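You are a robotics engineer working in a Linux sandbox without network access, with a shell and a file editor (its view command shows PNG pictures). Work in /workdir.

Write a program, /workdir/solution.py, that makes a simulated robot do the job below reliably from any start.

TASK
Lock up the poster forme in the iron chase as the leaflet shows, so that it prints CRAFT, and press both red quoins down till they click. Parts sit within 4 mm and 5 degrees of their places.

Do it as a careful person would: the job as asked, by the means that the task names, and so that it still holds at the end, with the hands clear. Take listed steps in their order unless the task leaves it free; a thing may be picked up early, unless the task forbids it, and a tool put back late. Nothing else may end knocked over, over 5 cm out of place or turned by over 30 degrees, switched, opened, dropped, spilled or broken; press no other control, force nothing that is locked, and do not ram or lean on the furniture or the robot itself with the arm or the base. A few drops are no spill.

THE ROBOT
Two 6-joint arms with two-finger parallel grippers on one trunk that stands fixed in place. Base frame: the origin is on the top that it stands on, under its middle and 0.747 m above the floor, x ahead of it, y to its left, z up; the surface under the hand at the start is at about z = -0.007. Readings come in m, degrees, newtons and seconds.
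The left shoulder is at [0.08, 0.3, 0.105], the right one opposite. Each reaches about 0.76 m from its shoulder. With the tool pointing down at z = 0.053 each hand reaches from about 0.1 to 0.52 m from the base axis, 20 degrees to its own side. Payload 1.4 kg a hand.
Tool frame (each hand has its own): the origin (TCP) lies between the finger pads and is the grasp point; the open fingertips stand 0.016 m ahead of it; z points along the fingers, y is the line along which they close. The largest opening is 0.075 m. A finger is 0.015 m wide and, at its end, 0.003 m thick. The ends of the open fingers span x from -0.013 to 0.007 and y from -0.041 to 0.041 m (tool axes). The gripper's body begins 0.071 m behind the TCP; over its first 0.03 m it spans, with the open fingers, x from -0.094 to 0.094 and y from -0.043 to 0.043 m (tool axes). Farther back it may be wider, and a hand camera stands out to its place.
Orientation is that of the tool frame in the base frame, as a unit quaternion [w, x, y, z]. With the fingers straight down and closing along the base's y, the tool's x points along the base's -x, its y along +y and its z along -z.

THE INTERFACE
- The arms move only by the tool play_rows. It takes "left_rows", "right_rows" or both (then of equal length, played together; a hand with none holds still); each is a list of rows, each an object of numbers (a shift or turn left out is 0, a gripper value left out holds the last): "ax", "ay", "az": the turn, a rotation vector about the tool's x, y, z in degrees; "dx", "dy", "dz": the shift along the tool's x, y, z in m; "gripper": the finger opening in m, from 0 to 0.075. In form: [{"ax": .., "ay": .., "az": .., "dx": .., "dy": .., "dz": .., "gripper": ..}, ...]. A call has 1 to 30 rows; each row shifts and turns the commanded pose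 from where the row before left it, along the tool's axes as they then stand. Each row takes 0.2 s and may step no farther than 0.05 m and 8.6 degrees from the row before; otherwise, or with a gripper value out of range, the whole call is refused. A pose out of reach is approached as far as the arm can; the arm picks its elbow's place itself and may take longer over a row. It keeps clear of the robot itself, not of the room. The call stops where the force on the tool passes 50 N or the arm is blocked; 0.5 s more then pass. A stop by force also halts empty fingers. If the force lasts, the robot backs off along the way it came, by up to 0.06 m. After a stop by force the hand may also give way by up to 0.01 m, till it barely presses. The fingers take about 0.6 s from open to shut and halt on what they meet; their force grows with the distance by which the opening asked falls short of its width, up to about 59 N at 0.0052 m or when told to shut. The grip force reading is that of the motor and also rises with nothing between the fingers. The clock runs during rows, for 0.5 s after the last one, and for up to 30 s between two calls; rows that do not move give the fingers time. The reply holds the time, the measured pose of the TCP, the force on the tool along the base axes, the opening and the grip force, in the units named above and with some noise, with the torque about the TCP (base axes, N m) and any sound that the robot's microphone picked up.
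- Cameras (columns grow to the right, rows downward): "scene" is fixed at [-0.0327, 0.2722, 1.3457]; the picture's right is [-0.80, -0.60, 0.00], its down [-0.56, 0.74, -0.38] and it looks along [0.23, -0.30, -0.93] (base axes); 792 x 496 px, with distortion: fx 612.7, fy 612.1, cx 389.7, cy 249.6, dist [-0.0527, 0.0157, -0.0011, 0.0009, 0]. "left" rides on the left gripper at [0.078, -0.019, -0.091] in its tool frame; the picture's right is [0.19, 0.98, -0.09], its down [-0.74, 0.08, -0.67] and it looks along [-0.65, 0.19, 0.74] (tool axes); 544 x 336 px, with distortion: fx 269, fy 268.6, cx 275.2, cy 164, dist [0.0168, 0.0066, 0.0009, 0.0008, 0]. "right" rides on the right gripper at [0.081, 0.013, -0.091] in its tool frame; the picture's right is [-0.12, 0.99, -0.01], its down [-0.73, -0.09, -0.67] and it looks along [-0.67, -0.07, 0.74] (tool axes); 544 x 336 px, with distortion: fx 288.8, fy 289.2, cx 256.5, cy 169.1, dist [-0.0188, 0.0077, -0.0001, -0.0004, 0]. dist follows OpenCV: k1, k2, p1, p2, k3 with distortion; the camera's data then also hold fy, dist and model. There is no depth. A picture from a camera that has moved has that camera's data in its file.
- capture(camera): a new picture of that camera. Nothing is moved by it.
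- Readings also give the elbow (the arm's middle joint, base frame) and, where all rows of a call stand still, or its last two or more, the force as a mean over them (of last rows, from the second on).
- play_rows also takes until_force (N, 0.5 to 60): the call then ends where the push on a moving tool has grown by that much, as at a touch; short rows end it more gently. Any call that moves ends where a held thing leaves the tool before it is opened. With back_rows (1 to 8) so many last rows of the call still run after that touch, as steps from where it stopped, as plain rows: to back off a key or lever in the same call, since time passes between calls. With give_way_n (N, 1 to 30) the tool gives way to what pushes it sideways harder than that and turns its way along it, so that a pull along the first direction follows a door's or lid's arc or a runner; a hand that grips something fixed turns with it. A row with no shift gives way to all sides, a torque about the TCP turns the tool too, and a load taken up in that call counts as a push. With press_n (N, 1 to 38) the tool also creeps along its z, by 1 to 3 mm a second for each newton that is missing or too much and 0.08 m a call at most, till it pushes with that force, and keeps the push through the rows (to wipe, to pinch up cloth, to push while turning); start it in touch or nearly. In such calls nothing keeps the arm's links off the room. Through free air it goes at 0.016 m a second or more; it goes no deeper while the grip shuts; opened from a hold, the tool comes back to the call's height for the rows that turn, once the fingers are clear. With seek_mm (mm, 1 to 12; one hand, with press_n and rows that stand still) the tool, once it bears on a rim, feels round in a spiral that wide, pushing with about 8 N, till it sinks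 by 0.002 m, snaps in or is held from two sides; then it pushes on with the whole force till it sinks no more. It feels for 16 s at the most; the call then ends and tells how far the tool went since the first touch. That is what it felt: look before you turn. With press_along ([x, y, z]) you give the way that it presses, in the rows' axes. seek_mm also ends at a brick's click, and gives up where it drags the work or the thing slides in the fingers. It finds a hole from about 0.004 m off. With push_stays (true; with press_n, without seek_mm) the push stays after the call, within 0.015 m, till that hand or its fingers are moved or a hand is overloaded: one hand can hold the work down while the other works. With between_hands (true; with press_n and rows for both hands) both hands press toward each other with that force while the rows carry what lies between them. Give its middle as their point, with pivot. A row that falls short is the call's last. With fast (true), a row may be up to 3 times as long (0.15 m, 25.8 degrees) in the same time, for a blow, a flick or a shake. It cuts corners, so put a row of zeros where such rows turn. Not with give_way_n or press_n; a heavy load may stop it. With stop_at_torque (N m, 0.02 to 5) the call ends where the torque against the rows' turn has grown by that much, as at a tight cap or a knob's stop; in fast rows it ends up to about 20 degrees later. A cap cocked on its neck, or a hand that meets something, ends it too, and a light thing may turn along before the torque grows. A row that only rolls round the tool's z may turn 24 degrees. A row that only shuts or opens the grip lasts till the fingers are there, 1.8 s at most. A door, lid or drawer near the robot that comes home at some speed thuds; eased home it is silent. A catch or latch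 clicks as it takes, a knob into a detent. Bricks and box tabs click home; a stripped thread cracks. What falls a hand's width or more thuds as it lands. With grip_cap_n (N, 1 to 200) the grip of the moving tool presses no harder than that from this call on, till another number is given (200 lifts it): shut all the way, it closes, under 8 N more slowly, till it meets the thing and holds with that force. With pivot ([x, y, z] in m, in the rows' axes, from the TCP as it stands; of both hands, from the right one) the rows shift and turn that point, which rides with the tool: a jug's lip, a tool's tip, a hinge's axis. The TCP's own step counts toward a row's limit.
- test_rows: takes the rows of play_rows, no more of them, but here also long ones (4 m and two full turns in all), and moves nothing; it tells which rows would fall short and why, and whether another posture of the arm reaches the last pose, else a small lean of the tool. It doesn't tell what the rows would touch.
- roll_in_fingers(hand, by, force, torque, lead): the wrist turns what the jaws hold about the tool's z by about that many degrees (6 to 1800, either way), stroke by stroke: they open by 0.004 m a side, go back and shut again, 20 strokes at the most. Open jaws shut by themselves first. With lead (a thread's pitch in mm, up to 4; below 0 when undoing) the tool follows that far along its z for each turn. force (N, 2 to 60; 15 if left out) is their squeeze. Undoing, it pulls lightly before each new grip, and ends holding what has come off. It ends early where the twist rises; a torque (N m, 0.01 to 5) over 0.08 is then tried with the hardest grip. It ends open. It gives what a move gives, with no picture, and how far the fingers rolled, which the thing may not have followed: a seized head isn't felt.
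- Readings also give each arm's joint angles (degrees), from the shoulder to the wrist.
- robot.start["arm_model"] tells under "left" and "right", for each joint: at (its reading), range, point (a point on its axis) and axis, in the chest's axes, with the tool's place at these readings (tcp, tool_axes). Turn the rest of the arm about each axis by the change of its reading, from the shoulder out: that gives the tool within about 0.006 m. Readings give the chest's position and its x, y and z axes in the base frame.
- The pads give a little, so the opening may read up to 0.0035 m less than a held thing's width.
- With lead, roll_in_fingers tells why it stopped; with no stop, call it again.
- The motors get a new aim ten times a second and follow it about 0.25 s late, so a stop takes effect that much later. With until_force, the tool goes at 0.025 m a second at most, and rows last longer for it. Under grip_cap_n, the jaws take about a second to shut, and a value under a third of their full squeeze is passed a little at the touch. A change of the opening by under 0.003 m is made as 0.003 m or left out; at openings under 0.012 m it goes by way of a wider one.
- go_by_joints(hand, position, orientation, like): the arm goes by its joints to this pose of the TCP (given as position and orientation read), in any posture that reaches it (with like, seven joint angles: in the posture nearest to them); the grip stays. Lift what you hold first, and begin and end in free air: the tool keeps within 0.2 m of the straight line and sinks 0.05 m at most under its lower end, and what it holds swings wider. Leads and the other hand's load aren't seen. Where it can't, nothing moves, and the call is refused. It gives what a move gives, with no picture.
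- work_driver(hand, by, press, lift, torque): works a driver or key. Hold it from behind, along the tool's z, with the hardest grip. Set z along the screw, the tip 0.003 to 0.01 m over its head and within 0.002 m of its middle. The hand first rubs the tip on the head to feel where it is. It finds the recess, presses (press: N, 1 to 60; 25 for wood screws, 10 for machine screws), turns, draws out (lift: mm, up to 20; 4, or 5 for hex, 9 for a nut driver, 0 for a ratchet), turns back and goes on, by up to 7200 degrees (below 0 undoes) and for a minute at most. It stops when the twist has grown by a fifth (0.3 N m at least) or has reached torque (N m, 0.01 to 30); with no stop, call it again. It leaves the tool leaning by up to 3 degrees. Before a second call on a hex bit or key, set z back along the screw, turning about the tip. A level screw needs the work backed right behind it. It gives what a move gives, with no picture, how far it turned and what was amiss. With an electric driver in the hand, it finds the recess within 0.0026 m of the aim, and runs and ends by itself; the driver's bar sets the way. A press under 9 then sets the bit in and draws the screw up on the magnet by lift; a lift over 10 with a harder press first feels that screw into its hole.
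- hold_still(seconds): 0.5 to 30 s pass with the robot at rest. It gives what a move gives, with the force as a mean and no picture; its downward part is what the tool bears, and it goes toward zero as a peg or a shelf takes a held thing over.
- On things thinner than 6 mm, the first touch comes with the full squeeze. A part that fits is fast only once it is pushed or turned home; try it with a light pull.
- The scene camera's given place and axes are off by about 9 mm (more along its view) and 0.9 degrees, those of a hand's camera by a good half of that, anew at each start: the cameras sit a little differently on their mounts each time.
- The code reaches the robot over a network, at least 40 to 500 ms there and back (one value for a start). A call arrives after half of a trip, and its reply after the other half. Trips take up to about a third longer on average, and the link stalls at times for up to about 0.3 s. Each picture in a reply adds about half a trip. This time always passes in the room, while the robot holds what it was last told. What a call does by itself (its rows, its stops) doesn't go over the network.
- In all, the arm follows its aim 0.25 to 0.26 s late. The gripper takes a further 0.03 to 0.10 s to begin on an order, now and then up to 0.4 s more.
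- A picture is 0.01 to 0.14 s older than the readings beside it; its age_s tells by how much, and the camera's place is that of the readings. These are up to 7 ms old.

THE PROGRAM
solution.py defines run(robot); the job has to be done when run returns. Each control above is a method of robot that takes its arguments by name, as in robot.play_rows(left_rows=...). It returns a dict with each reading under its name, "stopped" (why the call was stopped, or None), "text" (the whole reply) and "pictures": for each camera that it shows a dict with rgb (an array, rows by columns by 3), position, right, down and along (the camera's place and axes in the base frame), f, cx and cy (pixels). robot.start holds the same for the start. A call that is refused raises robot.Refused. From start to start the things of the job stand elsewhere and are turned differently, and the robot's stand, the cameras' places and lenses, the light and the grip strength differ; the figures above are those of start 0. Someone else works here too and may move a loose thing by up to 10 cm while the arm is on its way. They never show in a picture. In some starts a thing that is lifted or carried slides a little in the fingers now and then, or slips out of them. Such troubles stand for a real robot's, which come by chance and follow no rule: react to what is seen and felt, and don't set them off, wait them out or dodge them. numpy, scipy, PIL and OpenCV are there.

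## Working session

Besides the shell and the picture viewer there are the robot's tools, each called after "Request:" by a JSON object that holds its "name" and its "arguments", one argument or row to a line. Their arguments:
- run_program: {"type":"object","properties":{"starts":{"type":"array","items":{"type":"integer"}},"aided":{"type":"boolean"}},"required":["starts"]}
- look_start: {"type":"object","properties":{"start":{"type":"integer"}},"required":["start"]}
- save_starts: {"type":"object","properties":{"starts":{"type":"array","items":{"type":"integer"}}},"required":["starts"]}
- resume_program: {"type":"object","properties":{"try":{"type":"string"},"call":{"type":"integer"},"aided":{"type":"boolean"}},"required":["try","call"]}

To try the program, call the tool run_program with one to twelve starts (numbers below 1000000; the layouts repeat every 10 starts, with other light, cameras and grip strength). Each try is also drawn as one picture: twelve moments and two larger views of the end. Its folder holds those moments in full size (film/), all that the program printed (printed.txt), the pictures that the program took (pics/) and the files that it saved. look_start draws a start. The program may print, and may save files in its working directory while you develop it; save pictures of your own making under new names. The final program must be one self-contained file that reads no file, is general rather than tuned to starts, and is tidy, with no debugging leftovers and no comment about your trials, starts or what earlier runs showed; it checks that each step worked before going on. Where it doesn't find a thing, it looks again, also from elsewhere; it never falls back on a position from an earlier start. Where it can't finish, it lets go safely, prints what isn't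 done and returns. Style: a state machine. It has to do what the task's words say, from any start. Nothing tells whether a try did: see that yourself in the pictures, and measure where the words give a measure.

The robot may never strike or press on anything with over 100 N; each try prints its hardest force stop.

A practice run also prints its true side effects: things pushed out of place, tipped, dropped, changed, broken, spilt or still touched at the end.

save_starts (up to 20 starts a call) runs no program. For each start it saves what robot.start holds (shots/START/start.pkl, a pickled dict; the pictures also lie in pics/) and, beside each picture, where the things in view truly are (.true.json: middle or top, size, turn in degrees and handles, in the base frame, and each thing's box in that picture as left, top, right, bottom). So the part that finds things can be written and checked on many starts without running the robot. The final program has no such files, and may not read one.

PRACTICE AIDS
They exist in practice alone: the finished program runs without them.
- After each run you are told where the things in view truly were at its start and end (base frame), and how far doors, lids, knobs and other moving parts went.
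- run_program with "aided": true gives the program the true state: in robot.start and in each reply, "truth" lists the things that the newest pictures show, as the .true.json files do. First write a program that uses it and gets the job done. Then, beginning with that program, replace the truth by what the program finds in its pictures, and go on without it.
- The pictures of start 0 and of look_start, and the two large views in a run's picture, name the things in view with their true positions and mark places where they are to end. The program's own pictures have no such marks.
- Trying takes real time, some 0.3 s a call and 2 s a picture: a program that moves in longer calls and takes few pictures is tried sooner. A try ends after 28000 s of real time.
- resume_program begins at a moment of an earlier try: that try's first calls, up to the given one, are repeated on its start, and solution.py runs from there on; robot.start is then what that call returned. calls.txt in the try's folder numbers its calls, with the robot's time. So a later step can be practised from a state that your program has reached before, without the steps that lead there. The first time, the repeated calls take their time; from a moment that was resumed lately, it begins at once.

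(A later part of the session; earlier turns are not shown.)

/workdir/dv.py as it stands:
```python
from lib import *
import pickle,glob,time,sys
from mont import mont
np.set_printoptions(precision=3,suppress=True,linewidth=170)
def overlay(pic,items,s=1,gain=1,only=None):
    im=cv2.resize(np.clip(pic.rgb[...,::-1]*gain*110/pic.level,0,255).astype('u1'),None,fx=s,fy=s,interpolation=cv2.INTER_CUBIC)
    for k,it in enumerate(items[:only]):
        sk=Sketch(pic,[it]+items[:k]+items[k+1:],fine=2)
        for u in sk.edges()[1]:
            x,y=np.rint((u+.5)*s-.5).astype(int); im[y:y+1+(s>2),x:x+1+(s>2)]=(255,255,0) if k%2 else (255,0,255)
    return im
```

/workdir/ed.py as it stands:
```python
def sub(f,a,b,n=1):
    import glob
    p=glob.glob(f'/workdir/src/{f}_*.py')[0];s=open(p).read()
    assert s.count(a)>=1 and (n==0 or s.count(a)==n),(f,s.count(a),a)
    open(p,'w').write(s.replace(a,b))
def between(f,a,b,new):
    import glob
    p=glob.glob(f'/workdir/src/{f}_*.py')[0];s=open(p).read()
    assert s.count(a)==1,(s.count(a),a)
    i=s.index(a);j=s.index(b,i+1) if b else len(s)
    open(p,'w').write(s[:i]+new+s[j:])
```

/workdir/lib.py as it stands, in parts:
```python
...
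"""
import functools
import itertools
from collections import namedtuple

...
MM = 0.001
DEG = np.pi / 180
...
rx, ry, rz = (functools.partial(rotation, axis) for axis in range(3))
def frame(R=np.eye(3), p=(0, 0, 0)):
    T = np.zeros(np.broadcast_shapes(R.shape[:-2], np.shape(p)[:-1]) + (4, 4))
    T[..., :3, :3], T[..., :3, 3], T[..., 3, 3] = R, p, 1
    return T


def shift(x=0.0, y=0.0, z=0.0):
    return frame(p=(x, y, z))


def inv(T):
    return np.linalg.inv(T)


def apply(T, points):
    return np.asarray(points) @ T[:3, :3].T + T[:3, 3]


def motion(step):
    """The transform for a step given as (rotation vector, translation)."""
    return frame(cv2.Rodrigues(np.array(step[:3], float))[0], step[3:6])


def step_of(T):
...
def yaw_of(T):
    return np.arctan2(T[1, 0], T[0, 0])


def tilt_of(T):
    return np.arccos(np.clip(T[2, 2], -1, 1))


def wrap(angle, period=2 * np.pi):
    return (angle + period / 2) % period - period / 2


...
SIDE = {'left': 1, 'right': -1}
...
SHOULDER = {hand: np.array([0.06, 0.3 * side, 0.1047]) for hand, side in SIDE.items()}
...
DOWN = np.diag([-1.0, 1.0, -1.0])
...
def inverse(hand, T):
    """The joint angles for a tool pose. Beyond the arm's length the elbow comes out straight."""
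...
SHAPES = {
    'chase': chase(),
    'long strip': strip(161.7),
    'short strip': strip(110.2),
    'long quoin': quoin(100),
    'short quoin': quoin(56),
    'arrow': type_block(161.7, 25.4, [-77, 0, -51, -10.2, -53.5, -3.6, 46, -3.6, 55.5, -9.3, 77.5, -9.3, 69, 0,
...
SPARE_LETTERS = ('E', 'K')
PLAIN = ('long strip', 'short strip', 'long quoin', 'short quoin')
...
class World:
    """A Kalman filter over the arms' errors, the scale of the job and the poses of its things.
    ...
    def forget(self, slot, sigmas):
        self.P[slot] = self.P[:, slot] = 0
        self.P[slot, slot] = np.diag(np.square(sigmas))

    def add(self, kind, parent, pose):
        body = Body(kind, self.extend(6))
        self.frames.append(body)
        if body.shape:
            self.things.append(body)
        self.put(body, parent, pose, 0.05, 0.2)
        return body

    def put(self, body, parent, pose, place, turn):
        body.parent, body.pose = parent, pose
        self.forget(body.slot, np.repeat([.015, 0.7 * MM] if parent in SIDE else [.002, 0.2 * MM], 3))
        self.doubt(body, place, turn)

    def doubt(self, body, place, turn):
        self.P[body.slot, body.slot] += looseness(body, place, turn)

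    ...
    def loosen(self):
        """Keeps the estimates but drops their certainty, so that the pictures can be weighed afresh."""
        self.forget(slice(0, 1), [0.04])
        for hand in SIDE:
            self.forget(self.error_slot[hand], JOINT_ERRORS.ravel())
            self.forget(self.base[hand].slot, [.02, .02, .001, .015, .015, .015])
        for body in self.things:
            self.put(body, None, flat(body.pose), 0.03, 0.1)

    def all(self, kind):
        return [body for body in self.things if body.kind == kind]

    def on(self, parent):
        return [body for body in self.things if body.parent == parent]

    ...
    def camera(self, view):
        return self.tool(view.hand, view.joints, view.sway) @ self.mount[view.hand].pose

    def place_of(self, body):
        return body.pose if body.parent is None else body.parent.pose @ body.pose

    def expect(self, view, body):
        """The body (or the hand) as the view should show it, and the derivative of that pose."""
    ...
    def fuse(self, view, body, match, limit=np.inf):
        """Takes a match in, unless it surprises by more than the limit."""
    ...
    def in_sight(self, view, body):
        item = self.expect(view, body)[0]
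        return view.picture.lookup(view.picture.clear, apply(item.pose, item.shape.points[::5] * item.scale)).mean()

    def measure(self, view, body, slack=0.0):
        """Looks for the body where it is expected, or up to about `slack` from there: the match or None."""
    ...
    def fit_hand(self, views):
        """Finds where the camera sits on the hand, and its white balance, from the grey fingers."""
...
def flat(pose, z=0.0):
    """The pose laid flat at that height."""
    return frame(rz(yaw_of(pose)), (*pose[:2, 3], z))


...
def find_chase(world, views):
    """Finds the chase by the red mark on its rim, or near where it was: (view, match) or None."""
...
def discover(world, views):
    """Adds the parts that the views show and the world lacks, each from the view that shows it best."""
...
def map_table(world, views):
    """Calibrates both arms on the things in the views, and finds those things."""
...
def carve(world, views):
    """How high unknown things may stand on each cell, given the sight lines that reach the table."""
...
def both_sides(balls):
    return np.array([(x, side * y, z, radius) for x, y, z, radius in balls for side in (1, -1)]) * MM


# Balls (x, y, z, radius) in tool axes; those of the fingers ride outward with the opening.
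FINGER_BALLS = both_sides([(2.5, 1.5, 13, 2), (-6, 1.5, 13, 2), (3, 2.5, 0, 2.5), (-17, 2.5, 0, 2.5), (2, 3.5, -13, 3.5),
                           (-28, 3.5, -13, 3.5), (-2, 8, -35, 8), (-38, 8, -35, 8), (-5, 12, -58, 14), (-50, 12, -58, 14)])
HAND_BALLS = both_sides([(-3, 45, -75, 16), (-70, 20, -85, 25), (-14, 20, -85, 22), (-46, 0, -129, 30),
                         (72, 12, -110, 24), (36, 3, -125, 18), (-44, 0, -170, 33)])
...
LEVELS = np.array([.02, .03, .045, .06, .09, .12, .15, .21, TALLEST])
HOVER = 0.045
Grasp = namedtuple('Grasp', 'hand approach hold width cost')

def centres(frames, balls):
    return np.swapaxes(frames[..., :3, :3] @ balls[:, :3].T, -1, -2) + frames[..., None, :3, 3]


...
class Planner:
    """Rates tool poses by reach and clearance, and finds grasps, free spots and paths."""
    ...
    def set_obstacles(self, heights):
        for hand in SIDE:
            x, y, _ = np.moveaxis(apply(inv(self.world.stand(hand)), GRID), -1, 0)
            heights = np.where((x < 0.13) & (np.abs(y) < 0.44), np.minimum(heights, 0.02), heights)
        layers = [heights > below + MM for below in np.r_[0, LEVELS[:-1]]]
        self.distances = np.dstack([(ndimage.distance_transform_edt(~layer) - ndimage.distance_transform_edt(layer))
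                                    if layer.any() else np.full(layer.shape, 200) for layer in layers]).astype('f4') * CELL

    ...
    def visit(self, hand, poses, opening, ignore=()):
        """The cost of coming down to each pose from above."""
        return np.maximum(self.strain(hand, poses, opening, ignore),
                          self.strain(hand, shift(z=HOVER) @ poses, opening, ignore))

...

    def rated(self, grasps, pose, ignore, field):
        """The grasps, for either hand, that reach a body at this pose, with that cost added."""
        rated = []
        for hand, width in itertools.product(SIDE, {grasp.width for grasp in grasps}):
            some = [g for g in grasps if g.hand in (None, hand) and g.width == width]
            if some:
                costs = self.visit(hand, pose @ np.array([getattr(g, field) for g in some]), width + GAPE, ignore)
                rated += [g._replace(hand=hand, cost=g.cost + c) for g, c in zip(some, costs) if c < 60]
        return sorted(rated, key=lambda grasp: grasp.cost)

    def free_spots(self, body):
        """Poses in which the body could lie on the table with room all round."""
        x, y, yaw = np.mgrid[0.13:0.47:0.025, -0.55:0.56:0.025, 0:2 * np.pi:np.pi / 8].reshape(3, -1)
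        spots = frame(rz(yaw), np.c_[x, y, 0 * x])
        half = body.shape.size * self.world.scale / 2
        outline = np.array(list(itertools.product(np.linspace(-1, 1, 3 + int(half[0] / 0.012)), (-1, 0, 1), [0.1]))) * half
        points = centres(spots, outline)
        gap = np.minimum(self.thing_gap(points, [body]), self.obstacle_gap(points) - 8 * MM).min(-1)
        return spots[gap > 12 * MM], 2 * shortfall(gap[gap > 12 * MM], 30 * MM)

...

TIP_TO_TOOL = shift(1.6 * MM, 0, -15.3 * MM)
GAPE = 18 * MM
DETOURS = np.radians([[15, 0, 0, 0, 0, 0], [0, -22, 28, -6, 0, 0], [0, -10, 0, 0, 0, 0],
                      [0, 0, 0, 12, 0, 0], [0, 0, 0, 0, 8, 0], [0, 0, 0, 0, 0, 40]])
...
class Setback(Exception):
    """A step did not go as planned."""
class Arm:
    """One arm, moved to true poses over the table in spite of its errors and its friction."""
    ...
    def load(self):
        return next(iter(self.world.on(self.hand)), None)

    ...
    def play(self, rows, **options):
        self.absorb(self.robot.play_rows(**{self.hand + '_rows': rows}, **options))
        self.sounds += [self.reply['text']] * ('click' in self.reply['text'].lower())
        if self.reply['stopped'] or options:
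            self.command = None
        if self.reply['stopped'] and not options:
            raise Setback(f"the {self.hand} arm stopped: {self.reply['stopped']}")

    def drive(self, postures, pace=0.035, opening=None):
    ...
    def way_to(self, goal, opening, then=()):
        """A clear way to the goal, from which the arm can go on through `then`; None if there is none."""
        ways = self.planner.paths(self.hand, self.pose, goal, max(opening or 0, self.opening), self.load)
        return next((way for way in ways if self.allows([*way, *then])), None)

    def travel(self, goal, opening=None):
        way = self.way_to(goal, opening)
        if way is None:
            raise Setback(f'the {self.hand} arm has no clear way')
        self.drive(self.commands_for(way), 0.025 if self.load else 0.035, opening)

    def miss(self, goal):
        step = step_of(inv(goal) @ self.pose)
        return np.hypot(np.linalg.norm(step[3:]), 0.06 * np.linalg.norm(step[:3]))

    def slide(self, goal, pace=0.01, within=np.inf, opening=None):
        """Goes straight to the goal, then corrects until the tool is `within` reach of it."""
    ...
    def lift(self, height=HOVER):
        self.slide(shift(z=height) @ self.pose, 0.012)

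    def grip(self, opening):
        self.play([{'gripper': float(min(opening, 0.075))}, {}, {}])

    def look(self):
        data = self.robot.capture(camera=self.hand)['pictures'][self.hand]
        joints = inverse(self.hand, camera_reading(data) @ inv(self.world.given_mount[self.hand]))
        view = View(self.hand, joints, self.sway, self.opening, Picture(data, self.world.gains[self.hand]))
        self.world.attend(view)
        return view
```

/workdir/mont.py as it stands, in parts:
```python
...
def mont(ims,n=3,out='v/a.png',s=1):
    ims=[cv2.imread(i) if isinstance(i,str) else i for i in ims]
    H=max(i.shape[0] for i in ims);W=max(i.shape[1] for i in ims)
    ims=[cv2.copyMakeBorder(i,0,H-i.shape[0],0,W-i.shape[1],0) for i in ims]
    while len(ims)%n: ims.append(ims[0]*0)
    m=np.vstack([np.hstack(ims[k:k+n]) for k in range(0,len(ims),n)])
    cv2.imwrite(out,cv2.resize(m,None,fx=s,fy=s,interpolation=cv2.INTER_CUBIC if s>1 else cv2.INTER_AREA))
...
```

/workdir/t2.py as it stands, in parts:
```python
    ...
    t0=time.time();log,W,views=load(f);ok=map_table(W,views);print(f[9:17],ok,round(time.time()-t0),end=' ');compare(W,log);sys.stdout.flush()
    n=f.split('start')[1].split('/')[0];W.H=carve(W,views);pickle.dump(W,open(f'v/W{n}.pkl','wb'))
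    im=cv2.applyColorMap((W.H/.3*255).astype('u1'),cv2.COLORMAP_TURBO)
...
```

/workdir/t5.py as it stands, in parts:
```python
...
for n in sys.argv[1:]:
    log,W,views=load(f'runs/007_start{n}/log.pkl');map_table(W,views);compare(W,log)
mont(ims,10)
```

```bash
cd /workdir && python3 -c "
import cv2,glob
from mont import mont
fs=sorted(glob.glob('runs/003_start0/pics/02*png')+glob.glob('runs/003_start0/pics/03*png'))
mont([cv2.imread(f) for f in fs],3)
"; cat mont.py
```

```text
import cv2,sys,numpy as np
def mont(ims,n=3,out='v/a.png',s=1):
    ims=[cv2.imread(i) if isinstance(i,str) else i for i in ims]
    H=max(i.shape[0] for i in ims);W=max(i.shape[1] for i in ims)
    ims=[cv2.copyMakeBorder(i,0,H-i.shape[0],0,W-i.shape[1],0) for i in ims]
    while len(ims)%n: ims.append(ims[0]*0)
    m=np.vstack([np.hstack(ims[k:k+n]) for k in range(0,len(ims),n)])
    cv2.imwrite(out,cv2.resize(m,None,fx=s,fy=s,interpolation=cv2.INTER_CUBIC if s>1 else cv2.INTER_AREA))
if __name__=='__main__':
    mont(sys.argv[3:],int(sys.argv[1]),s=float(sys.argv[2]))
```

View /workdir/v/a.png

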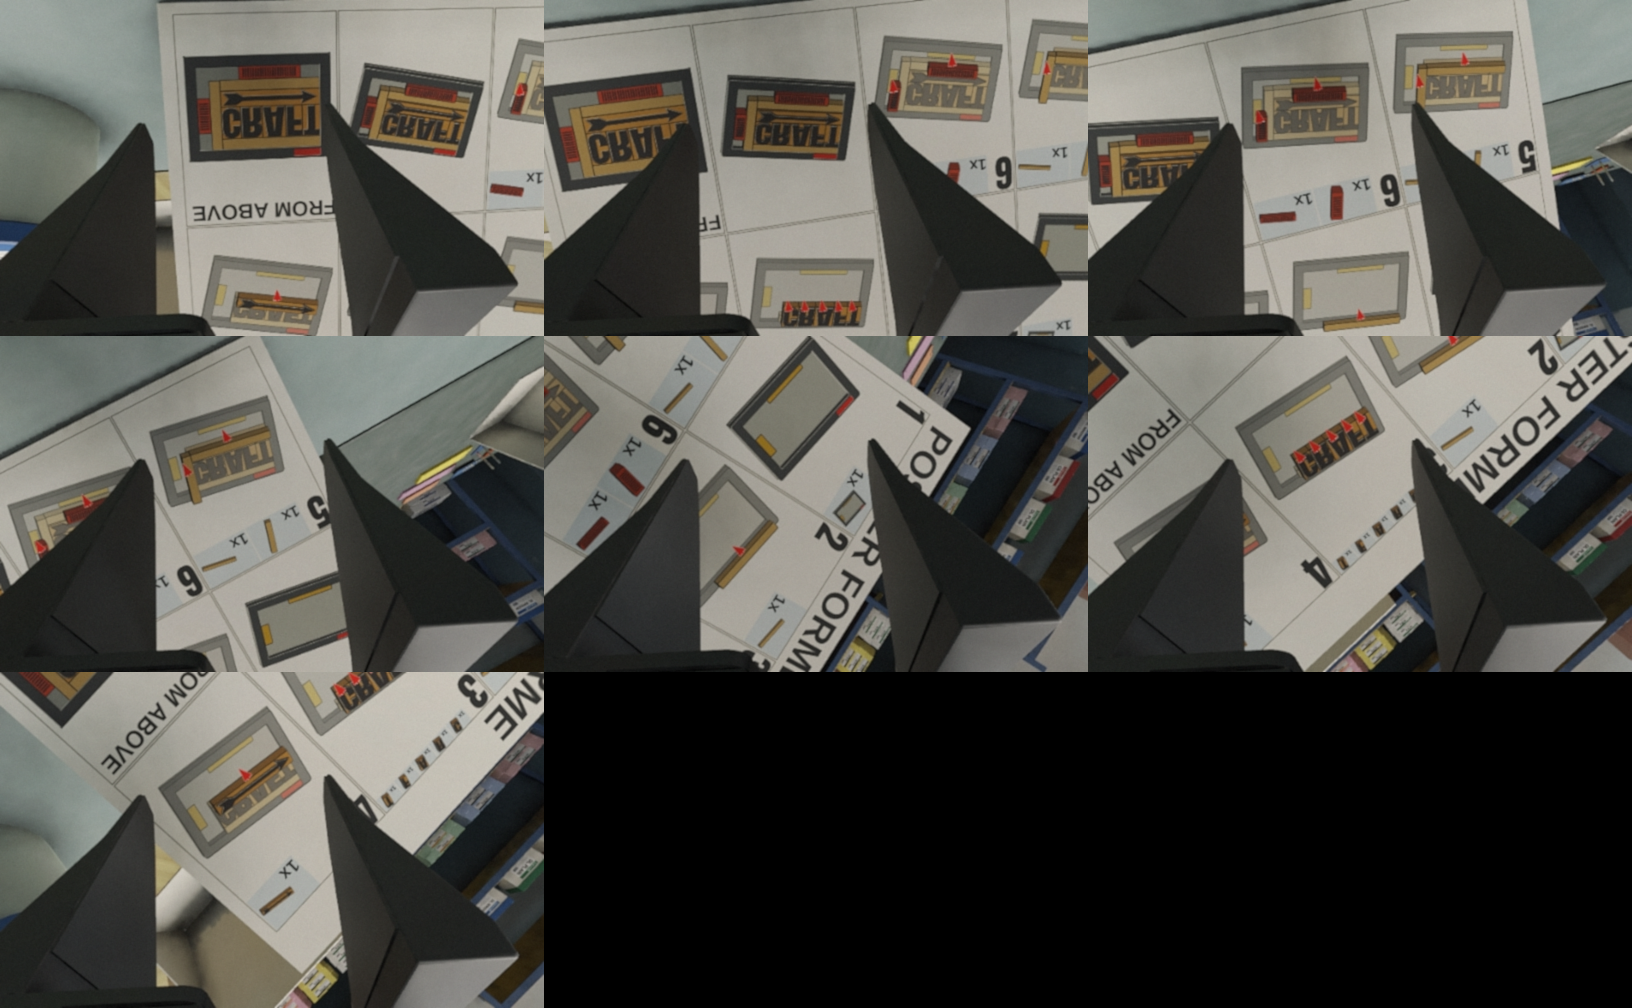

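```bash
cd /workdir && export OMP_NUM_THREADS=1 OPENBLAS_NUM_THREADS=1 && python3 - <<'E'
from ed import *
between('e','FINGER_BALLS = both_sides','HAND_BALLS = ','''FINGER_BALLS = both_sides([(3, 1.3, 14, 1.5), (-7.5, 1.3, 14, 1.5), (-11, 1.6, 9.5, 1.8), (3, 2, 5, 2), (-14.5, 2, 5, 2),
                           (-18, 2.5, 0, 2.5), (-23, 3, -6, 3), (2, 3.5, -13, 3.5), (-28, 3.5, -13, 3.5),
                           (-2, 8, -35, 8), (-38, 8, -35, 8), (-5, 12, -58, 14), (-50, 12, -58, 14)])
''')
between('e','    def rated(self','    def free_spots','''    def pokes(self, start, end, height):
        """The ways to bring shut fingers from one frame to the next. With a height, they push a face that high along x."""
        for turn, askew, lean, pitch in itertools.product((90, -90), (0, -20, 20, -45, 45), (0, -10, 10), range(-32, 33, 8)):
            tool = frame(ry((lean - 10 * bool(height)) * DEG) @ rz((turn + askew) * DEG) @ DOWN @ ry(pitch * DEG)) @ TIP_TO_TOOL
            (x, _, z), radius = centres(tool, FINGER_BALLS).T, FINGER_BALLS[:, 3]
            tool = shift(-(x + radius)[z < height].max() if height else 0, 0, -(z - radius).min()) @ tool
            cost = (askew / 18) ** 2 + (lean / 10) ** 2 + (pitch / (20 if height else 8)) ** 2
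            yield Grasp(None, start @ tool, end @ tool, 0, cost)

    def lookouts(self, spot, distance):
        """The tool poses from which a hand's camera sees the spot clear of the fingers."""
        for hand, yaw, pitch in itertools.product(SIDE, range(0, 360, 15), (0, 12, 24, 36)):
            R, mount = rz(yaw * DEG) @ DOWN @ ry(pitch * DEG), self.world.mount[hand].pose
            pose = frame(R, spot - R @ apply(mount, np.array([0, -0.2, 1]) * distance))
            yield Grasp(hand, pose, pose, 0, ((pitch - 24) / 24) ** 2)

    def rated(self, grasps, aim, gape=0.0, ignore=()):
        """The grasps, for either hand, whose tool pose aim(grasp) is in reach, with that cost added."""
        rated, grasps = [], list(grasps)
        for hand, width in itertools.product(SIDE, {grasp.width for grasp in grasps}):
            some = [g for g in grasps if g.hand in (None, hand) and g.width == width]
            if some:
                costs = self.visit(hand, np.array([aim(g) for g in some]), width + gape, ignore)
                rated += [g._replace(hand=hand, cost=g.cost + c) for g, c in zip(some, costs) if c < 60]
        return sorted(rated, key=lambda grasp: grasp.cost)

''')
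s=open('src/e_plan.py').read()
i=s.index('\n\nTIP_TO_TOOL = shift');tail=s[i+2:];s=s[:i]
s=s.replace('HOVER = 0.045\n',tail.replace('GAPE = 18 * MM\n','')+'HOVER, GAPE, RELEASE = 45 * MM, 18 * MM, 4 * MM\n')
open('src/e_plan.py','w').write(s)
sub('d','''        for body in self.things:
            self.put(body, None, flat''','''        for body in self.on(None):
            self.put(body, None, flat''')
E
cat > src/g_job.py <<'E'


# ------------------------------------------------------------------- the job

Place = namedtuple('Place', 'name kind u v yaw')
# The forme in the leaflet's order: millimetres from the middle of the chase, v toward its head.
# Type prints mirrored, so CRAFT is set from right to left.
FORME = [Place('head strip', 'long strip', -19.1, 57.5, 0),
         *(Place('letter ' + k, k, u, 23.5, 0) for k, u in zip('TFARC', (-85.4, -56.9, -24, 12.3, 45.2))),
         Place('arrow', 'arrow', -19.1, -14.6, 0),
         Place('foot strip', 'long strip', -19.1, -35.8, 0), Place('side strip', 'short strip', 70.2, 10.9, 90),
         Place('side quoin', 'short quoin', 89.7, 10.4, 90), Place('foot quoin', 'long quoin', -18.7, -55.5, 0)]
QUOINS = FORME[-2:]
FLOOR, TYPE_HIGH = 4 * MM, 27.3 * MM
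PARK = np.radians([-30, -35, 100, 74, 90, 0])
SWEEP = np.radians([[-100, -25, 92, 74, 62, 105], [-72, -5, 74, 74, 62, 105], [-45, -25, 92, 74, 62, 105],
                    [-20, -5, 74, 74, 62, 105], [5, -25, 92, 74, 62, 105], [25, -5, 74, 74, 62, 105],
                    [42, -25, 100, 74, 70, 105], [70, 0, 70, 74, 120, -105], [40, -35, 105, 74, 112, -105],
                    [-5, -5, 76, 74, 118, -105], [-45, -35, 105, 74, 112, -105]])
State = enum.Enum('State', 'WAKE SURVEY CHOOSE SEARCH PICK RELAY SET SNUG PRESS CHECK RECOVER LEAVE DONE')


class Job:
    """The state machine. Each state is the method of its name, which returns the next state."""

    def __init__(self, robot):
        self.robot, self.world = robot, World(robot.start)
        self.planner = Planner(self.world)
        self.arms = {hand: Arm(robot, hand, self.world, self.planner) for hand in SIDE}
        self.arm = self.place = self.part = self.grasp = self.spot = self.lost_at = None
        self.tries, self.clicked = Counter(), set()

    def run(self):
        state = State.WAKE
        while state != State.DONE:
            try:
                state = getattr(self, state.name.lower())()
            except (Setback, self.robot.Refused) as trouble:
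                print(f'{state.name}: {trouble}')
                self.tries['setbacks'] += 1
                state = State.DONE if state == State.LEAVE else State.RECOVER if self.tries['setbacks'] < 6 else State.LEAVE

    # What is where

    @property
    def chase(self):
        return self.world.all('chase')[0]

    def seat(self, place):
        return frame(rz(place.yaw * DEG), np.array([place.u * MM, place.v * MM, FLOOR]) * self.world.scale)

    def offset(self, body, place):
        """How far a part in the chase is from a place: (shift, turn)."""
        turn = wrap(yaw_of(body.pose) - place.yaw * DEG, np.pi if place.kind in PLAIN else 2 * np.pi)
        return body.pose[:3, 3] - self.seat(place)[:3, 3], turn

    def occupant(self, place):
        for body in self.world.all(place.kind):
            if isinstance(body.parent, Body):
                away, turn = self.offset(body, place)
                if np.linalg.norm(away) < 16 * MM and abs(turn) < 15 * DEG:
                    return body
        return None

    def berth(self, seat, hold, beside, ahead):
        """The tool pose that sets a part down near its seat, with these gaps beside the fingers and across them."""
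        across = np.abs((seat @ hold)[:2, 1]).round()
        u, v = (across * beside + (1 - across) * ahead) * (self.place not in QUOINS)
        return self.chase.pose @ shift(u, -v, 3.5 * MM * (self.place in QUOINS)) @ seat @ hold

    # Moving and looking

    def park(self):
        if self.arm:
            self.arm.travel(self.world.tool(self.arm.hand, PARK, 0))
            self.arm = None

    def use(self, hand):
        if self.arm is not self.arms[hand]:
            self.park()
        self.arm = self.arms[hand]
        return self.arm

    def reaches(self, grasp, pose):
        return self.arms[grasp.hand].way_to(shift(z=HOVER) @ pose, grasp.width + GAPE, [pose]) is not None

    def first_in_reach(self, options, aim, ignore=()):
        rated = self.planner.rated(options, aim, 0, ignore)
        rated.sort(key=lambda option: option.cost + 0.7 * (self.arms[option.hand] is not self.arm))
        for option in rated[:12]:
            if self.reaches(option, aim(option)):
                return option
        raise Setback('neither hand reaches there')

    def observe(self, subject, stirred=1.5 * MM):
        """Takes a picture and measures the subject, the part in hand and what else it shows well."""
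        world, view = self.world, self.arm.look()
        if self.arm.load:
            world.doubt(self.arm.load, MM, 0.02)
        world.doubt(subject, stirred, stirred / subject.shape.size.max())
        matches = {body: world.measure(view, body, 12 * MM) for body in (self.arm.load, subject) if body}
        if not matches[subject]:
            self.lose(subject)
            raise Setback(f'the {subject.kind} is not where it was')
        for body in world.things:
            if body not in matches and body.kind not in SPARE_LETTERS and world.expect(view, body)[0].pose[2, 3] < 0.3:
                matches[body] = world.measure(view, body, 6 * MM * (body.parent is not None))
        return matches

    def lose(self, body):
        self.lost_at = (self.arm.pose if body.parent in SIDE else self.world.place_of(body))[:3, 3] * (1, 1, 0)
        if body.kind != 'chase':
            self.world.things.remove(body)

    def let_go(self, parent):
        arm, part = self.arm, self.arm.load
        pose = (inv(parent.pose) if parent else np.eye(4)) @ arm.pose @ part.pose
        arm.grip(self.grasp.width + RELEASE)
        self.world.put(part, parent, flat(pose, FLOOR * self.world.scale if parent else 0), 2 * MM, 0.03)
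        arm.lift()

    # States

    def wake(self):
        """Draws both hands back and up, and finds how their cameras sit."""
        for hand, arm in self.arms.items():
            near = frame(DOWN, SHOULDER[hand] + (0.24, 0, 0.04))
            arm.drive([np.minimum(inverse(hand, near), np.radians([180, 180, 180, 75, 180, 180])), PARK * (0, 1, 1, 1, 1, 1), SWEEP[4]])
            views = []
            for opening in (0.075, 0.05, 0.025, 0):
                arm.grip(opening)
                views.append(arm.look())
            self.world.fit_hand(views)
            arm.drive([PARK])
        return State.SURVEY

    def survey(self):
        """Sweeps both cameras over the table and maps it."""
        self.park()
        self.tries['surveys'] += 1
        views = []
        for arm in self.arms.values():
            for posture in SWEEP + np.radians([(0, -9, 7)[(self.tries['surveys'] - 1) % 3], 0, 0, 0, 0, 0]):
                arm.drive([posture], opening=0)
                views.append(arm.look())
            arm.drive([PARK])
        if not map_table(self.world, views):
            return State.SURVEY if self.tries['surveys'] < 4 else State.LEAVE
        self.planner.set_obstacles(carve(self.world, views))
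        return State.CHOOSE

    def choose(self):
        """Goes through the leaflet and takes up the first thing that is not done."""
        for self.place in FORME:
            self.part = self.occupant(self.place)
            if not self.part:
                return self.plan_fetch()
            if self.place not in QUOINS and self.slack() > (1.2 + 0.5 * self.tries[self.place]) * MM:
                return State.SNUG
        for self.place in QUOINS:
            if self.place not in self.clicked:
                return State.PRESS
        return State.CHECK

    def slack(self):
        (u, v, _), turn = self.offset(self.part, self.place)
        return max(u, -v, abs(turn) * 0.04)

    def plan_fetch(self):
        """Chooses a part for the place and a grasp that takes it there, by way of the table if need be."""
        planner, taken = self.planner, [self.occupant(place) for place in FORME]
        parts = [body for body in self.world.all(self.place.kind) if body not in taken]
        if not parts:
            return State.SEARCH
        seats = [self.seat(self.place) @ frame(rz(turn)) for turn in (0, np.pi)[:1 + (self.place.kind in PLAIN)]]
        routes = []
        for part in parts:
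            start, grasps = self.world.place_of(part), list(planner.grasps(part))
            firsts = planner.rated(grasps, lambda g: start @ g.approach, GAPE, [part, part.parent])
            seconds = []
            for seat in seats:
                def aim(g):
                    return self.berth(seat, g.hold, 8 * MM, 3 * MM)
                routes += [(g, part, None, aim(g)) for g in planner.rated(firsts, aim, 0, [part, self.chase])[:10]]
                seconds += planner.rated(grasps, aim, 0, [part, self.chase])
            if min((route[0].cost for route in routes), default=np.inf) > 6:
                relays = planner.relays(part, start, varied(firsts), varied(seconds), self.chase.pose) if seconds else ()
                routes += [(g._replace(cost=g.cost + 2), part, spot, spot @ g.hold) for g, spot in relays]
        for self.grasp, self.part, self.spot, end in sorted(routes, key=lambda route: route[0].cost)[:25]:
            if self.reaches(self.grasp, self.world.place_of(self.part) @ self.grasp.approach) and self.reaches(self.grasp, end):
                self.end = end
                return State.PICK
        raise Setback(f'no way to fetch the {self.place.name}')

    def search(self):
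        """Looks for a missing thing round where it was lost, and then all over the table."""
        if self.lost_at is None:
            return State.SURVEY if self.tries['surveys'] < 2 else State.LEAVE
        spot, self.lost_at = self.lost_at, None
        lookout = self.first_in_reach(self.planner.lookouts(spot, 0.28), lambda g: g.hold)
        self.use(lookout.hand).travel(lookout.hold, 0)
        view = self.arm.look()
        if self.world.in_sight(view, self.chase) > 0.6 and not self.world.measure(view, self.chase, 10 * MM):
            found = find_chase(self.world, [view])
            if found:
                self.world.put(self.chase, None, flat(self.world.camera(view) @ found[1].pose), 0.02, 0.1)
                self.world.fuse(view, self.chase, found[1])
        discover(self.world, [view])
        return State.CHOOSE

    def pick(self):
        """Closes in on the part, looking twice, grips it and lifts it."""
        world, part, grasp, arm = self.world, self.part, self.grasp, self.use(self.grasp.hand)
        arm.travel(shift(z=HOVER) @ world.place_of(part) @ grasp.approach, grasp.width + GAPE)
        self.observe(part)
        arm.slide(shift(z=20 * MM) @ world.place_of(part) @ grasp.approach, within=3 * MM)
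        self.observe(part)
        arm.slide(world.place_of(part) @ grasp.approach, 0.006, 1.5 * MM)
        pose = inv(arm.pose) @ world.place_of(part)
        arm.grip(0)
        if not -4.5 * MM < arm.opening - grasp.width < 2.5 * MM:
            arm.grip(grasp.width + GAPE)
            raise Setback(f'the fingers did not close on the {part.kind}')
        world.put(part, arm.hand, squared(pose, part.shape.size[2] * world.scale), 1.5 * MM, 0.03)
        arm.lift()
        return State.SET if self.spot is None else State.RELAY

    def relay(self):
        """Lays the part on a free spot, from where it can be taken in another way."""
        arm = self.arm
        arm.travel(shift(z=HOVER) @ self.spot @ inv(self.part.pose))
        self.observe(self.part)
        arm.slide(self.spot @ inv(self.part.pose), 0.006, 2 * MM)
        self.let_go(None)
        self.observe(self.part)
        return State.CHOOSE

    def set(self):
        """Lowers the part into the chase with room all round, and slides it up to its neighbours."""
        arm, part, seat = self.arm, self.part, self.seat(self.place)
        if (self.end @ part.pose)[:3, 0] @ (self.chase.pose @ seat)[:3, 0] < 0:
            seat = seat @ frame(rz(np.pi))

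        def aim(height, beside=11 * MM, ahead=5 * MM):
            return shift(z=height) @ self.berth(seat, inv(part.pose), beside, ahead)

        above = 17 * MM if self.place in QUOINS else TYPE_HIGH
        arm.travel(aim(HOVER))
        self.observe(self.chase)
        arm.slide(aim(above), within=2 * MM)
        self.observe(self.chase)
        arm.slide(aim(above - 2 * MM), within=1 * MM)
        arm.slide(aim(2 * MM), 0.005, 2 * MM)
        if self.place not in QUOINS:
            self.observe(self.chase)
            arm.slide(aim(0.5 * MM, 7.5 * MM, 0), 0.003, 1 * MM)
        self.let_go(self.chase)
        self.tries[self.place] = 0
        if self.place in QUOINS:
            self.world.forget(part.slot, [.08, .05, .03, .002, .002, .004])
        self.observe(self.chase)
        return State.CHOOSE

    def snug(self):
        """Pushes the part toward the marked corner with shut fingers."""
        part, scale = self.part, self.world.scale
        self.tries[self.place] += 1
        (u, v, _), _ = self.offset(part, self.place)
        heading = frame(rz(np.pi if u > -v else np.pi / 2))
        half = np.abs(inv(heading) @ self.seat(self.place))[0, :3] @ part.shape.size * scale / 2
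        now, due = (apply(inv(heading), pose[:3, 3]) for pose in (part.pose, self.seat(self.place)))
        start, end = (heading @ shift(x - half, now[1], due[2] + 6 * MM) for x in (now[0] - 4.5 * MM, due[0] + 1.5 * MM))
        poke = self.first_in_reach(self.planner.pokes(start, end, 14 * MM), lambda g: self.chase.pose @ g.approach, [part, self.chase])
        arm = self.use(poke.hand)
        arm.travel(shift(z=30 * MM) @ self.chase.pose @ poke.approach, 0)
        self.observe(self.chase)
        arm.slide(shift(z=20 * MM) @ self.chase.pose @ poke.approach, within=1.5 * MM)
        arm.slide(self.chase.pose @ poke.approach, 0.005, 1.5 * MM)
        arm.slide(self.chase.pose @ poke.hold, 0.003, 1.5 * MM)
        arm.slide(shift(*(self.chase.pose @ heading)[:3, :3] @ (-4 * MM, 0, 2 * MM)) @ arm.pose)
        arm.lift()
        for body in self.world.on(self.chase):
            self.world.doubt(body, 0.7 * MM, 0.01)
        self.world.put(part, self.chase, heading @ shift(due[0] - now[0]) @ inv(heading) @ part.pose, 2 * MM, 0.04)
        self.observe(self.chase)
        return State.CHOOSE

    def press(self):
        """Presses a quoin down with shut fingers, harder and harder, until it clicks."""
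        quoin = self.occupant(self.place)
        top = quoin.pose @ shift(z=quoin.shape.size[2] * self.world.scale)
        top = flat(top, top[2, 3]) @ frame(rz(np.pi / 2))
        poke = self.first_in_reach(self.planner.pokes(shift(z=3 * MM) @ top, top, 0), lambda g: self.chase.pose @ g.approach, [quoin, self.chase])
        arm = self.use(poke.hand)
        arm.travel(shift(z=25 * MM) @ self.chase.pose @ poke.approach, 0)
        self.observe(self.chase)
        arm.slide(self.chase.pose @ poke.approach, 0.005, 1 * MM)
        heard = len(arm.sounds)
        for force in (8, 16, 26, 38):
            arm.play([{}] * 8, press_n=force, press_along=(-arm.pose[2, :3]).tolist())
            if len(arm.sounds) > heard:
                self.clicked.add(self.place)
                break
        arm.lift()
        self.world.forget(quoin.slot, [.05, .05, .03, .002, .002, .004])
        self.observe(self.chase)
        if self.place not in self.clicked:
            raise Setback(f'the {self.place.name} did not click')
        return State.CHOOSE

    def check(self):
        return State.LEAVE

    def recover(self):
        arm = self.arm
        if arm:
            if arm.load and arm.opening < self.grasp.width - 5 * MM:
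                self.lose(arm.load)
            if arm.pose[2, 3] < 0.06:
                arm.lift()
            if arm.load:
                return State.LEAVE
        return State.CHOOSE if self.lost_at is None else State.SEARCH

    def leave(self):
        self.park()
        return State.DONE


def squared(pose, height):
    """The pose in tool axes that a part takes when the pads close on it."""
    across = pose[:3, np.argmax(np.abs(pose[1, :3]))]
    R = motion(np.r_[np.cross(across * np.sign(across[1]), (0, 1, 0)), 0, 0, 0])[:3, :3] @ pose[:3, :3]
    return frame(R, apply(pose, (0, 0, height / 2)) * (1, 0, 1)) @ shift(z=-height / 2)


def varied(grasps, count=3):
    """The best few grasps for each hand and each way round."""
    groups = {}
    for grasp in sorted(grasps, key=lambda g: g.cost):
        groups.setdefault((grasp.hand, *grasp.hold[:3, 1].round()), []).append(grasp)
    return [grasp for group in groups.values() for grasp in group[:count]]


def run(robot):
    Job(robot).run()
E
python3 - <<'E'
from ed import *
sub('a','import functools\n','import enum\nimport functools\n')
sub('a','from collections import namedtuple','from collections import Counter, namedtuple')
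E
cat > src/z_dev.py <<'E'


# ================================================================= DEV ONLY
import pickle, io, time, traceback, os
LOG = []; CALLS = [0]; JOB = []; SNAPS = []; TRUTH = {}; NOW = [0]
def L(*a): LOG.append(f'[{CALLS[0]} {NOW[0]:.0f}s] ' + ' '.join(str(x) for x in a))
def mm(v): return '(' + ' '.join(f'{x*1000:.1f}' for x in v) + ')'
def dg(v): return '<' + ' '.join(f'{x/DEG:.1f}' for x in np.atleast_1d(v)) + '>'
class Pk(pickle.Pickler):
    def persistent_id(self, o):
        if isinstance(o, type) and globals().get(o.__name__) is o and o.__name__ in ('World', 'Body', 'Grasp', 'Place', 'Job', 'Arm', 'Planner'): return o.__name__
        if isinstance(o, Shape): return 'S' + [k for k in SHAPES if SHAPES[k] is o][0]
        if isinstance(o, Spy): return 'robot'
        if isinstance(o, np.ndarray) and o.size > 80000: return 'big'
def dumps(o):
    b = io.BytesIO(); Pk(b).dump(o); return b.getvalue()
class Spy:
    def __init__(s, r): s.r = r; s.start = r.start; s.Refused = r.Refused; s.last = None; s.rec = []
    def __getattr__(s, n):
        def f(**k):
            CALLS[0] += 1
            try: r = getattr(s.r, n)(**k)
            except s.Refused as e: L('REFUSED', n, e); raise
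            NOW[0] = r.get('time', NOW[0])
            if n == 'capture':
                s.last = r
                for t in r.get('truth', []): TRUTH[t['name']] = [u for u in r['truth'] if u['name'] == t['name']]
            r2 = {a: b for a, b in r.items() if a not in ('pictures', 'truth')}
            s.rec.append((CALLS[0], n, k, r2))
            extra = {a: b for a, b in r2.items() if a not in s.start and a not in ('stopped', 'text')}
            if r.get('stopped') or (extra and n != 'test_rows' and n != 'capture') or (n == 'test_rows' and 'short' in r['text']): L('  !', n, r.get('stopped'), extra)
            if 'press_n' in k or 'until_force' in k:
                h = 'left' if 'left_rows' in k else 'right'; L('  press', k.get('press_n'), mm(r[h + '_position']), r[h + '_wrist_force'])
            return r
        return f
def wrap_method(cls, name, after=None, before=None):
    old = getattr(cls, name)
    def new(self, *a, **k):
        b = before(self, *a, **k) if before else None
        r = old(self, *a, **k)
        if after: after(self, r, b, *a, **k)
        return r
    setattr(cls, name, new)
def a_look(arm, view, b):
    d = dict(arm.robot.last['pictures'][arm.hand]); d['rgb'] = cv2.imencode('.png', d['rgb'])[1].tobytes()
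    SNAPS.append(dict(call=CALLS[0], job=dumps(JOB[0]), view=tuple(view[:4]), data=d, truth=arm.robot.last.get('truth')))
    L(f'  look #{len(SNAPS)-1}', arm.hand, mm(arm.pose[:3, 3]), dg(arm.joints))
wrap_method(Arm, 'look', a_look)
def a_measure(w, m, b, view, body, *a, **k):
    if JOB[0].arm and w.in_sight(view, body) >= 0.2:
        s = step_of(inv(b) @ w.expect(view, body)[0].pose)
        L('     ', body.kind, 'held' if body.parent in SIDE else 'in' if body.parent else '', f'sup {m.support:.2f} n {m.count} mis {m.misfit:.2f} res {m.residue:.2f} d {mm(s[3:])} {dg(s[:3])}' if m else f'NONE sight {w.in_sight(view, body):.2f}')
wrap_method(World, 'measure', a_measure, lambda w, view, body, *a, **k: w.expect(view, body)[0].pose)
def a_slide(arm, r, b, goal, pace=0, within=np.inf, *a, **k):
    L(f'  slide n={CALLS[0]-b} miss {arm.miss(goal)*1000:.1f}/{within*1000:.1f}', mm(arm.pose[:3, 3] - goal[:3, 3]), 'z', mm(goal[2:3, 3]), 'F', arm.reply[arm.hand + '_wrist_force'])
wrap_method(Arm, 'slide', a_slide, lambda *a, **k: CALLS[0])
wrap_method(Arm, 'travel', lambda arm, r, b, goal, *a, **k: L('  travel', arm.hand, mm(goal[:3, 3]), 'err', mm(arm.pose[:3, 3] - goal[:3, 3])))
wrap_method(Arm, 'grip', lambda arm, r, b, o: L('  grip', mm([o, arm.opening]), arm.reply[arm.hand + '_grasp_force']))
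HEIGHTS = []
wrap_method(Planner, 'set_obstacles', lambda p, r, b, h: HEIGHTS.append((len(SNAPS), h.astype('f2'))))
def true_offset(job, place):
    ch = TRUTH.get('iron chase')
    key = {'arrow': 'arrow', 'long strip': 'long furn', 'short strip': 'short furn', 'long quoin': 'long wedge', 'short quoin': 'short wedge'}.get(place.kind, f' {place.kind.lower()} letter')
    ts = [t for n in TRUTH if key in n for t in TRUTH[n]]
    if not ch or not ts: return ''
    C = frame(rz(ch[0]['yaw'] * DEG), ch[0]['centre'])
    d = [(apply(inv(C), t['centre'])[:2] - job.seat(place)[:2, 3], t) for t in ts]
    e, t = min(d, key=lambda x: np.linalg.norm(x[0]))
    return f"true {mm(e)} {wrap(t['yaw']-ch[0]['yaw'],90):.0f} z{(t['foot_top_z'][0]-ch[0]['foot_top_z'][0])*1000:.0f} t{t['tilt']}"
def status(job, places):
    return '; '.join(f'{p.name} {mm(job.offset(job.occupant(p), p)[0])}{dg(job.offset(job.occupant(p), p)[1])} {true_offset(job, p)}' for p in places if p and job.occupant(p))
for _s in State:
    if _s != State.DONE:
        def _b(job, n=_s.name):
            if n != 'CHOOSE': L(n, job.place.name if job.place else '', f'cpu {time.process_time():.0f}')
            if n == 'PICK': L('  grasp', job.grasp.hand, f'w {job.grasp.width*1000:.1f} cost {job.grasp.cost:.1f} tilt {180-tilt_of(job.grasp.approach)/DEG:.0f}', 'at', mm(job.world.place_of(job.part)[:3, 3]), 'relay ' + mm(job.spot[:2, 3]) if job.spot is not None else '')
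        def _a(job, r, b, n=_s.name):
            if n in ('SET', 'SNUG', 'PRESS'): L('  =>', status(job, [job.place]))
            if n in ('SURVEY', 'SEARCH'): L('  => scale', round(job.world.scale, 4), [(b.kind, mm(b.pose[:2, 3])) for b in job.world.on(None)])
        wrap_method(Job, _s.name.lower(), _a, _b)
_print = print
def print(*a): L('PRINT', *a); _print(f'[{CALLS[0]}]', *a)
def run(robot):
    spy = Spy(robot); job = Job(spy); JOB.append(job)
    try: job.run()
    except Exception: print(traceback.format_exc()[-900:])
    finally:
        L('END', status(job, FORME))
        _print(f'calls {CALLS[0]} looks {len(SNAPS)} t {NOW[0]:.0f} cpu {time.process_time():.0f} scale {job.world.scale:.3f} clicked {len(job.clicked)}')
        open('log.txt', 'w').write('\n'.join(LOG) + '\n')
        pickle.dump(dict(snaps=SNAPS, heights=HEIGHTS, rec=spy.rec), open('snaps.pkl', 'wb'))
E
cat > build.sh <<'E'
#!/bin/bash
# ./build.sh -> lib.py + solution.py with dev wrapper;  ./build.sh final -> clean solution.py
cd /workdir; cat src/[a-h]_*.py > lib.py
if [ "$1" = final ]; then cp lib.py solution.py; else cat lib.py src/z_dev.py > solution.py; fi
E
./build.sh
cat > t8.py <<'E'
# offline route planning on the saved worlds
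from dv import *
import lib
class R:
    class Refused(Exception): pass
    def test_rows(s,**k): return {'text':'ok'}
    def go_by_joints(s,**k): raise s.Refused()
for n in sys.argv[1:]:
    r=R();r.start=pickle.load(open(f'runs/007_start{n}/log.pkl','rb'))[0][1]
    J=Job(r);W=pickle.load(open(f'v/W{n}.pkl','rb'));J.world=J.planner.world=W
    for a in J.arms.values(): a.world=W;a.joints=PARK;a.opening=0
    J.planner.set_obstacles(W.H);print('==',n)
    for p in FORME:
        J.place=p;t=time.time()
        try: s=J.plan_fetch()
        except Setback as e: print(e);continue
        if s!=State.PICK: print(p.name,s);continue
        g=J.grasp
        print(f'{p.name[-7:]}:{g.hand[0]} w{g.width*1000:.0f} c{g.cost:.1f} t{180-tilt_of(g.approach)/DEG:.0f}',end=' ')
        for k in range(3):
          if J.spot is not None:
            print('via',(J.spot[:2,3]*1000).round(),end=' ');W.put(J.part,None,J.spot,.001,.01);J.plan_fetch();g=J.grasp;print(f'{g.hand[0]} c{g.cost:.1f}',end=' ')
        print(f'{time.time()-t:.0f}s',end=' | ');W.put(J.part,J.chase,J.seat(p),.001,.01)
    print()
E
python3 t8.py 23 20
```

```text
== 23
d strip:l w16 c0.6 t8 0s | etter T:r w28 c6.7 t34 4s | etter F:l w48 c0.0 t0 0s | etter A:l w36 c0.2 t8 0s | etter R:l w48 c0.0 t0 0s | etter C:r w48 c0.6 t16 0s | arrow:l w24 c0.6 t16 0s | t strip:r w16 c0.4 t8 0s | e strip:r w16 c0.1 t0 0s | e quoin:l w19 c5.9 t0 0s | t quoin:l w19 c8.2 t12 2s | 
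== 20
d strip:r w16 c0.0 t0 0s | etter T:l w49 c1.2 t8 0s | etter F:r w26 c0.2 t8 0s | etter A:l w36 c0.2 t8 0s | etter R:r w49 c0.6 t16 0s | etter C:l w30 c0.6 t8 0s | arrow:r w24 c2.8 t8 0s | t strip:r w16 c0.7 t0 0s | e strip:r w16 c0.0 t0 0s | e quoin:r w54 c0.0 t0 0s | t quoin:l w19 c4.4 t0 0s | 
```

Request:
{"name": "run_program", "arguments": {
  "starts": [10,13],
  "aided": true
}}

```text
start 10: the program ran to its end; ended at 15 s after 11 calls; force stops 0; side effects: none; picture: runs/013_start10/film.png
truly, at the start (base frame, m): iron chase middle [0.3, -0.091, 0.001], turned -86.0 degrees; wooden t letter middle [0.451, 0.082, 0.005], turned 70.0 degrees; wooden f letter middle [0.058, 0.151, 0.005], turned 25.0 degrees; wooden r letter middle [0.424, -0.132, 0.005], turned -162.0 degrees; wooden c letter middle [0.31, 0.162, 0.005], turned 84.0 degrees; wooden arrow block middle [0.269, -0.256, 0.005], turned -7.0 degrees; long furniture strip middle [0.289, -0.348, 0.001], turned 4.0 degrees; short furniture strip middle [0.426, -0.423, 0.001], turned -120.0 degrees; long wedge quoin middle [0.153, -0.009, 0.004], turned 70.0 degrees; short wedge quoin middle [0.153, 0.115, 0.004], turned -31.0 degrees; wooden k letter middle [0.387, 0.303, 0.005], turned -68.0 degrees; wooden e letter middle [0.36, 0.231, 0.006], turned -111.0 degrees; cardboard core middle [0.327, -0.574, 0.126], turned 11.0 degrees; tub middle [0.644, -0.452, 0.057], turned -110.0 degrees; poster forme leaflet middle [0.622, -0.086, 0.126], turned -92.0 degrees; chemical bottle middle [0.457, -0.616, 0.1], turned -164.0 degrees
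truly, at the end (base frame, m): iron chase middle [0.3, -0.091, 0.001], turned -86.0 degrees; wooden t letter middle [0.451, 0.082, 0.005], turned 70.0 degrees; wooden f letter middle [0.058, 0.151, 0.005], turned 25.0 degrees; wooden a letter middle [0.255, 0.108, 0.005], turned -56.0 degrees; wooden r letter middle [0.424, -0.132, 0.005], turned -162.0 degrees; wooden c letter middle [0.31, 0.162, 0.005], turned 84.0 degrees; wooden arrow block middle [0.269, -0.256, 0.005], turned -7.0 degrees; long furniture strip middle [0.289, -0.348, 0.001], turned 4.0 degrees; short furniture strip middle [0.426, -0.423, 0.001], turned -120.0 degrees; long wedge quoin middle [0.153, -0.009, 0.004], turned 70.0 degrees; short wedge quoin middle [0.153, 0.115, 0.004], turned -31.0 degrees; cardboard core middle [0.327, -0.574, 0.126], turned 11.0 degrees; tub middle [0.644, -0.452, 0.057], turned -110.0 degrees; poster forme leaflet middle [0.622, -0.086, 0.126], turned -92.0 degrees; wooden e letter middle [0.36, 0.231, 0.006], turned -111.0 degrees; chemical bottle middle [0.457, -0.616, 0.1], turned -164.0 degrees
[11] n.py", line 1703, in new
    r = old(self, *a, **k)
  File "solution.py", line 1450, in wake
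    self.world.fit_hand(views)
    ~~~~~~~~~~~~~~~~~~~^^^^^^^
  File "solution.py", line 756, in fit_hand
    match = locate(view.picture, item, [], J @ self.P @ J.T + np.diag([0] * 3 + [MM ** 2] * 3))
  File "solution.py", line 538, in locate
    return refine(picture, item._replace(pose=search(picture, item, others, spread)), others, spread)
                                              ~~~~~~^^^^^^^^^^^^^^^^^^^^^^^^^^^^^^^
  File "solution.py", line 463, in search
    jump = sample(model, uv - sketch.low + 2 * normals) - sample(model, uv - sketch.low - 2 * normals)
           ~~~~~~^^^^^^^^^^^^^^^^^^^^^^^^^^^^^^^^^^^^^^
  File "solution.py", line 302, in sample
    flat = np.ascontiguousarray(uv, 'f4').reshape(len(uv), -1, 2)
ValueError: cannot reshape array of size 0 into shape (0,newaxis,2)

calls 11 looks 4 t 15 cpu 1 scale 1.000 clicked 0

start 13: the program ran to its end; ended at 17 s after 11 calls; force stops 0; side effects: none; picture: runs/013_start13/film.png
truly, at the start (base frame, m): iron chase middle [0.292, 0.066, -0.001], turned -81.0 degrees; wooden t letter middle [0.156, 0.286, 0.003], turned 36.0 degrees; wooden f letter middle [0.312, 0.245, 0.003], turned -47.0 degrees; wooden a letter middle [0.189, 0.454, 0.003], turned 9.0 degrees; wooden r letter middle [0.323, 0.315, 0.003], turned -85.0 degrees; wooden c letter middle [0.078, 0.158, 0.003], turned -165.0 degrees; wooden arrow block middle [0.376, -0.067, 0.003], turned 5.0 degrees; long furniture strip middle [0.389, -0.148, -0.001], turned 8.0 degrees; long furniture strip middle [0.198, -0.177, -0.001], turned -13.0 degrees; short furniture strip middle [0.466, -0.281, -0.001], turned 35.0 degrees; long wedge quoin middle [0.457, 0.163, 0.002], turned -103.0 degrees; short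 wedge quoin middle [0.219, 0.299, 0.002], turned 0.0 degrees; cardboard core middle [0.528, -0.419, 0.137], turned -123.0 degrees; wooden k letter middle [0.44, 0.431, 0.003], turned -108.0 degrees; wooden e letter middle [0.285, 0.411, 0.018], turned -122.0 degrees; poster forme leaflet middle [0.618, 0.136, 0.124], turned -96.0 degrees
truly, at the end (base frame, m): iron chase middle [0.292, 0.066, -0.001], turned -81.0 degrees; wooden t letter middle [0.156, 0.286, 0.003], turned 36.0 degrees; wooden f letter middle [0.312, 0.245, 0.003], turned -47.0 degrees; wooden a letter middle [0.189, 0.454, 0.003], turned 9.0 degrees; wooden r letter middle [0.323, 0.315, 0.003], turned -85.0 degrees; wooden c letter middle [0.078, 0.158, 0.003], turned -165.0 degrees; wooden arrow block middle [0.376, -0.067, 0.003], turned 5.0 degrees; long furniture strip middle [0.389, -0.148, -0.001], turned 8.0 degrees; long furniture strip middle [0.198, -0.177, -0.001], turned -13.0 degrees; short furniture strip middle [0.466, -0.281, -0.001], turned 35.0 degrees; long wedge quoin middle [0.457, 0.163, 0.002], turned -103.0 degrees; short wedge quoin middle [0.219, 0.299, 0.002], turned 0.0 degrees; cardboard core middle [0.528, -0.419, 0.137], turned -123.0 degrees; wooden e letter middle [0.285, 0.411, 0.018], turned -122.0 degrees; poster forme leaflet middle [0.618, 0.136, 0.124], turned -96.0 degrees
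[11] n.py", line 1703, in new
    r = old(self, *a, **k)
  File "solution.py", line 1450, in wake
    self.world.fit_hand(views)
    ~~~~~~~~~~~~~~~~~~~^^^^^^^
  File "solution.py", line 756, in fit_hand
    match = locate(view.picture, item, [], J @ self.P @ J.T + np.diag([0] * 3 + [MM ** 2] * 3))
  File "solution.py", line 538, in locate
    return refine(picture, item._replace(pose=search(picture, item, others, spread)), others, spread)
                                              ~~~~~~^^^^^^^^^^^^^^^^^^^^^^^^^^^^^^^
  File "solution.py", line 463, in search
    jump = sample(model, uv - sketch.low + 2 * normals) - sample(model, uv - sketch.low - 2 * normals)
           ~~~~~~^^^^^^^^^^^^^^^^^^^^^^^^^^^^^^^^^^^^^^
  File "solution.py", line 302, in sample
    flat = np.ascontiguousarray(uv, 'f4').reshape(len(uv), -1, 2)
ValueError: cannot reshape array of size 0 into shape (0,newaxis,2)

calls 11 looks 4 t 16 cpu 1 scale 1.000 clicked 0
```

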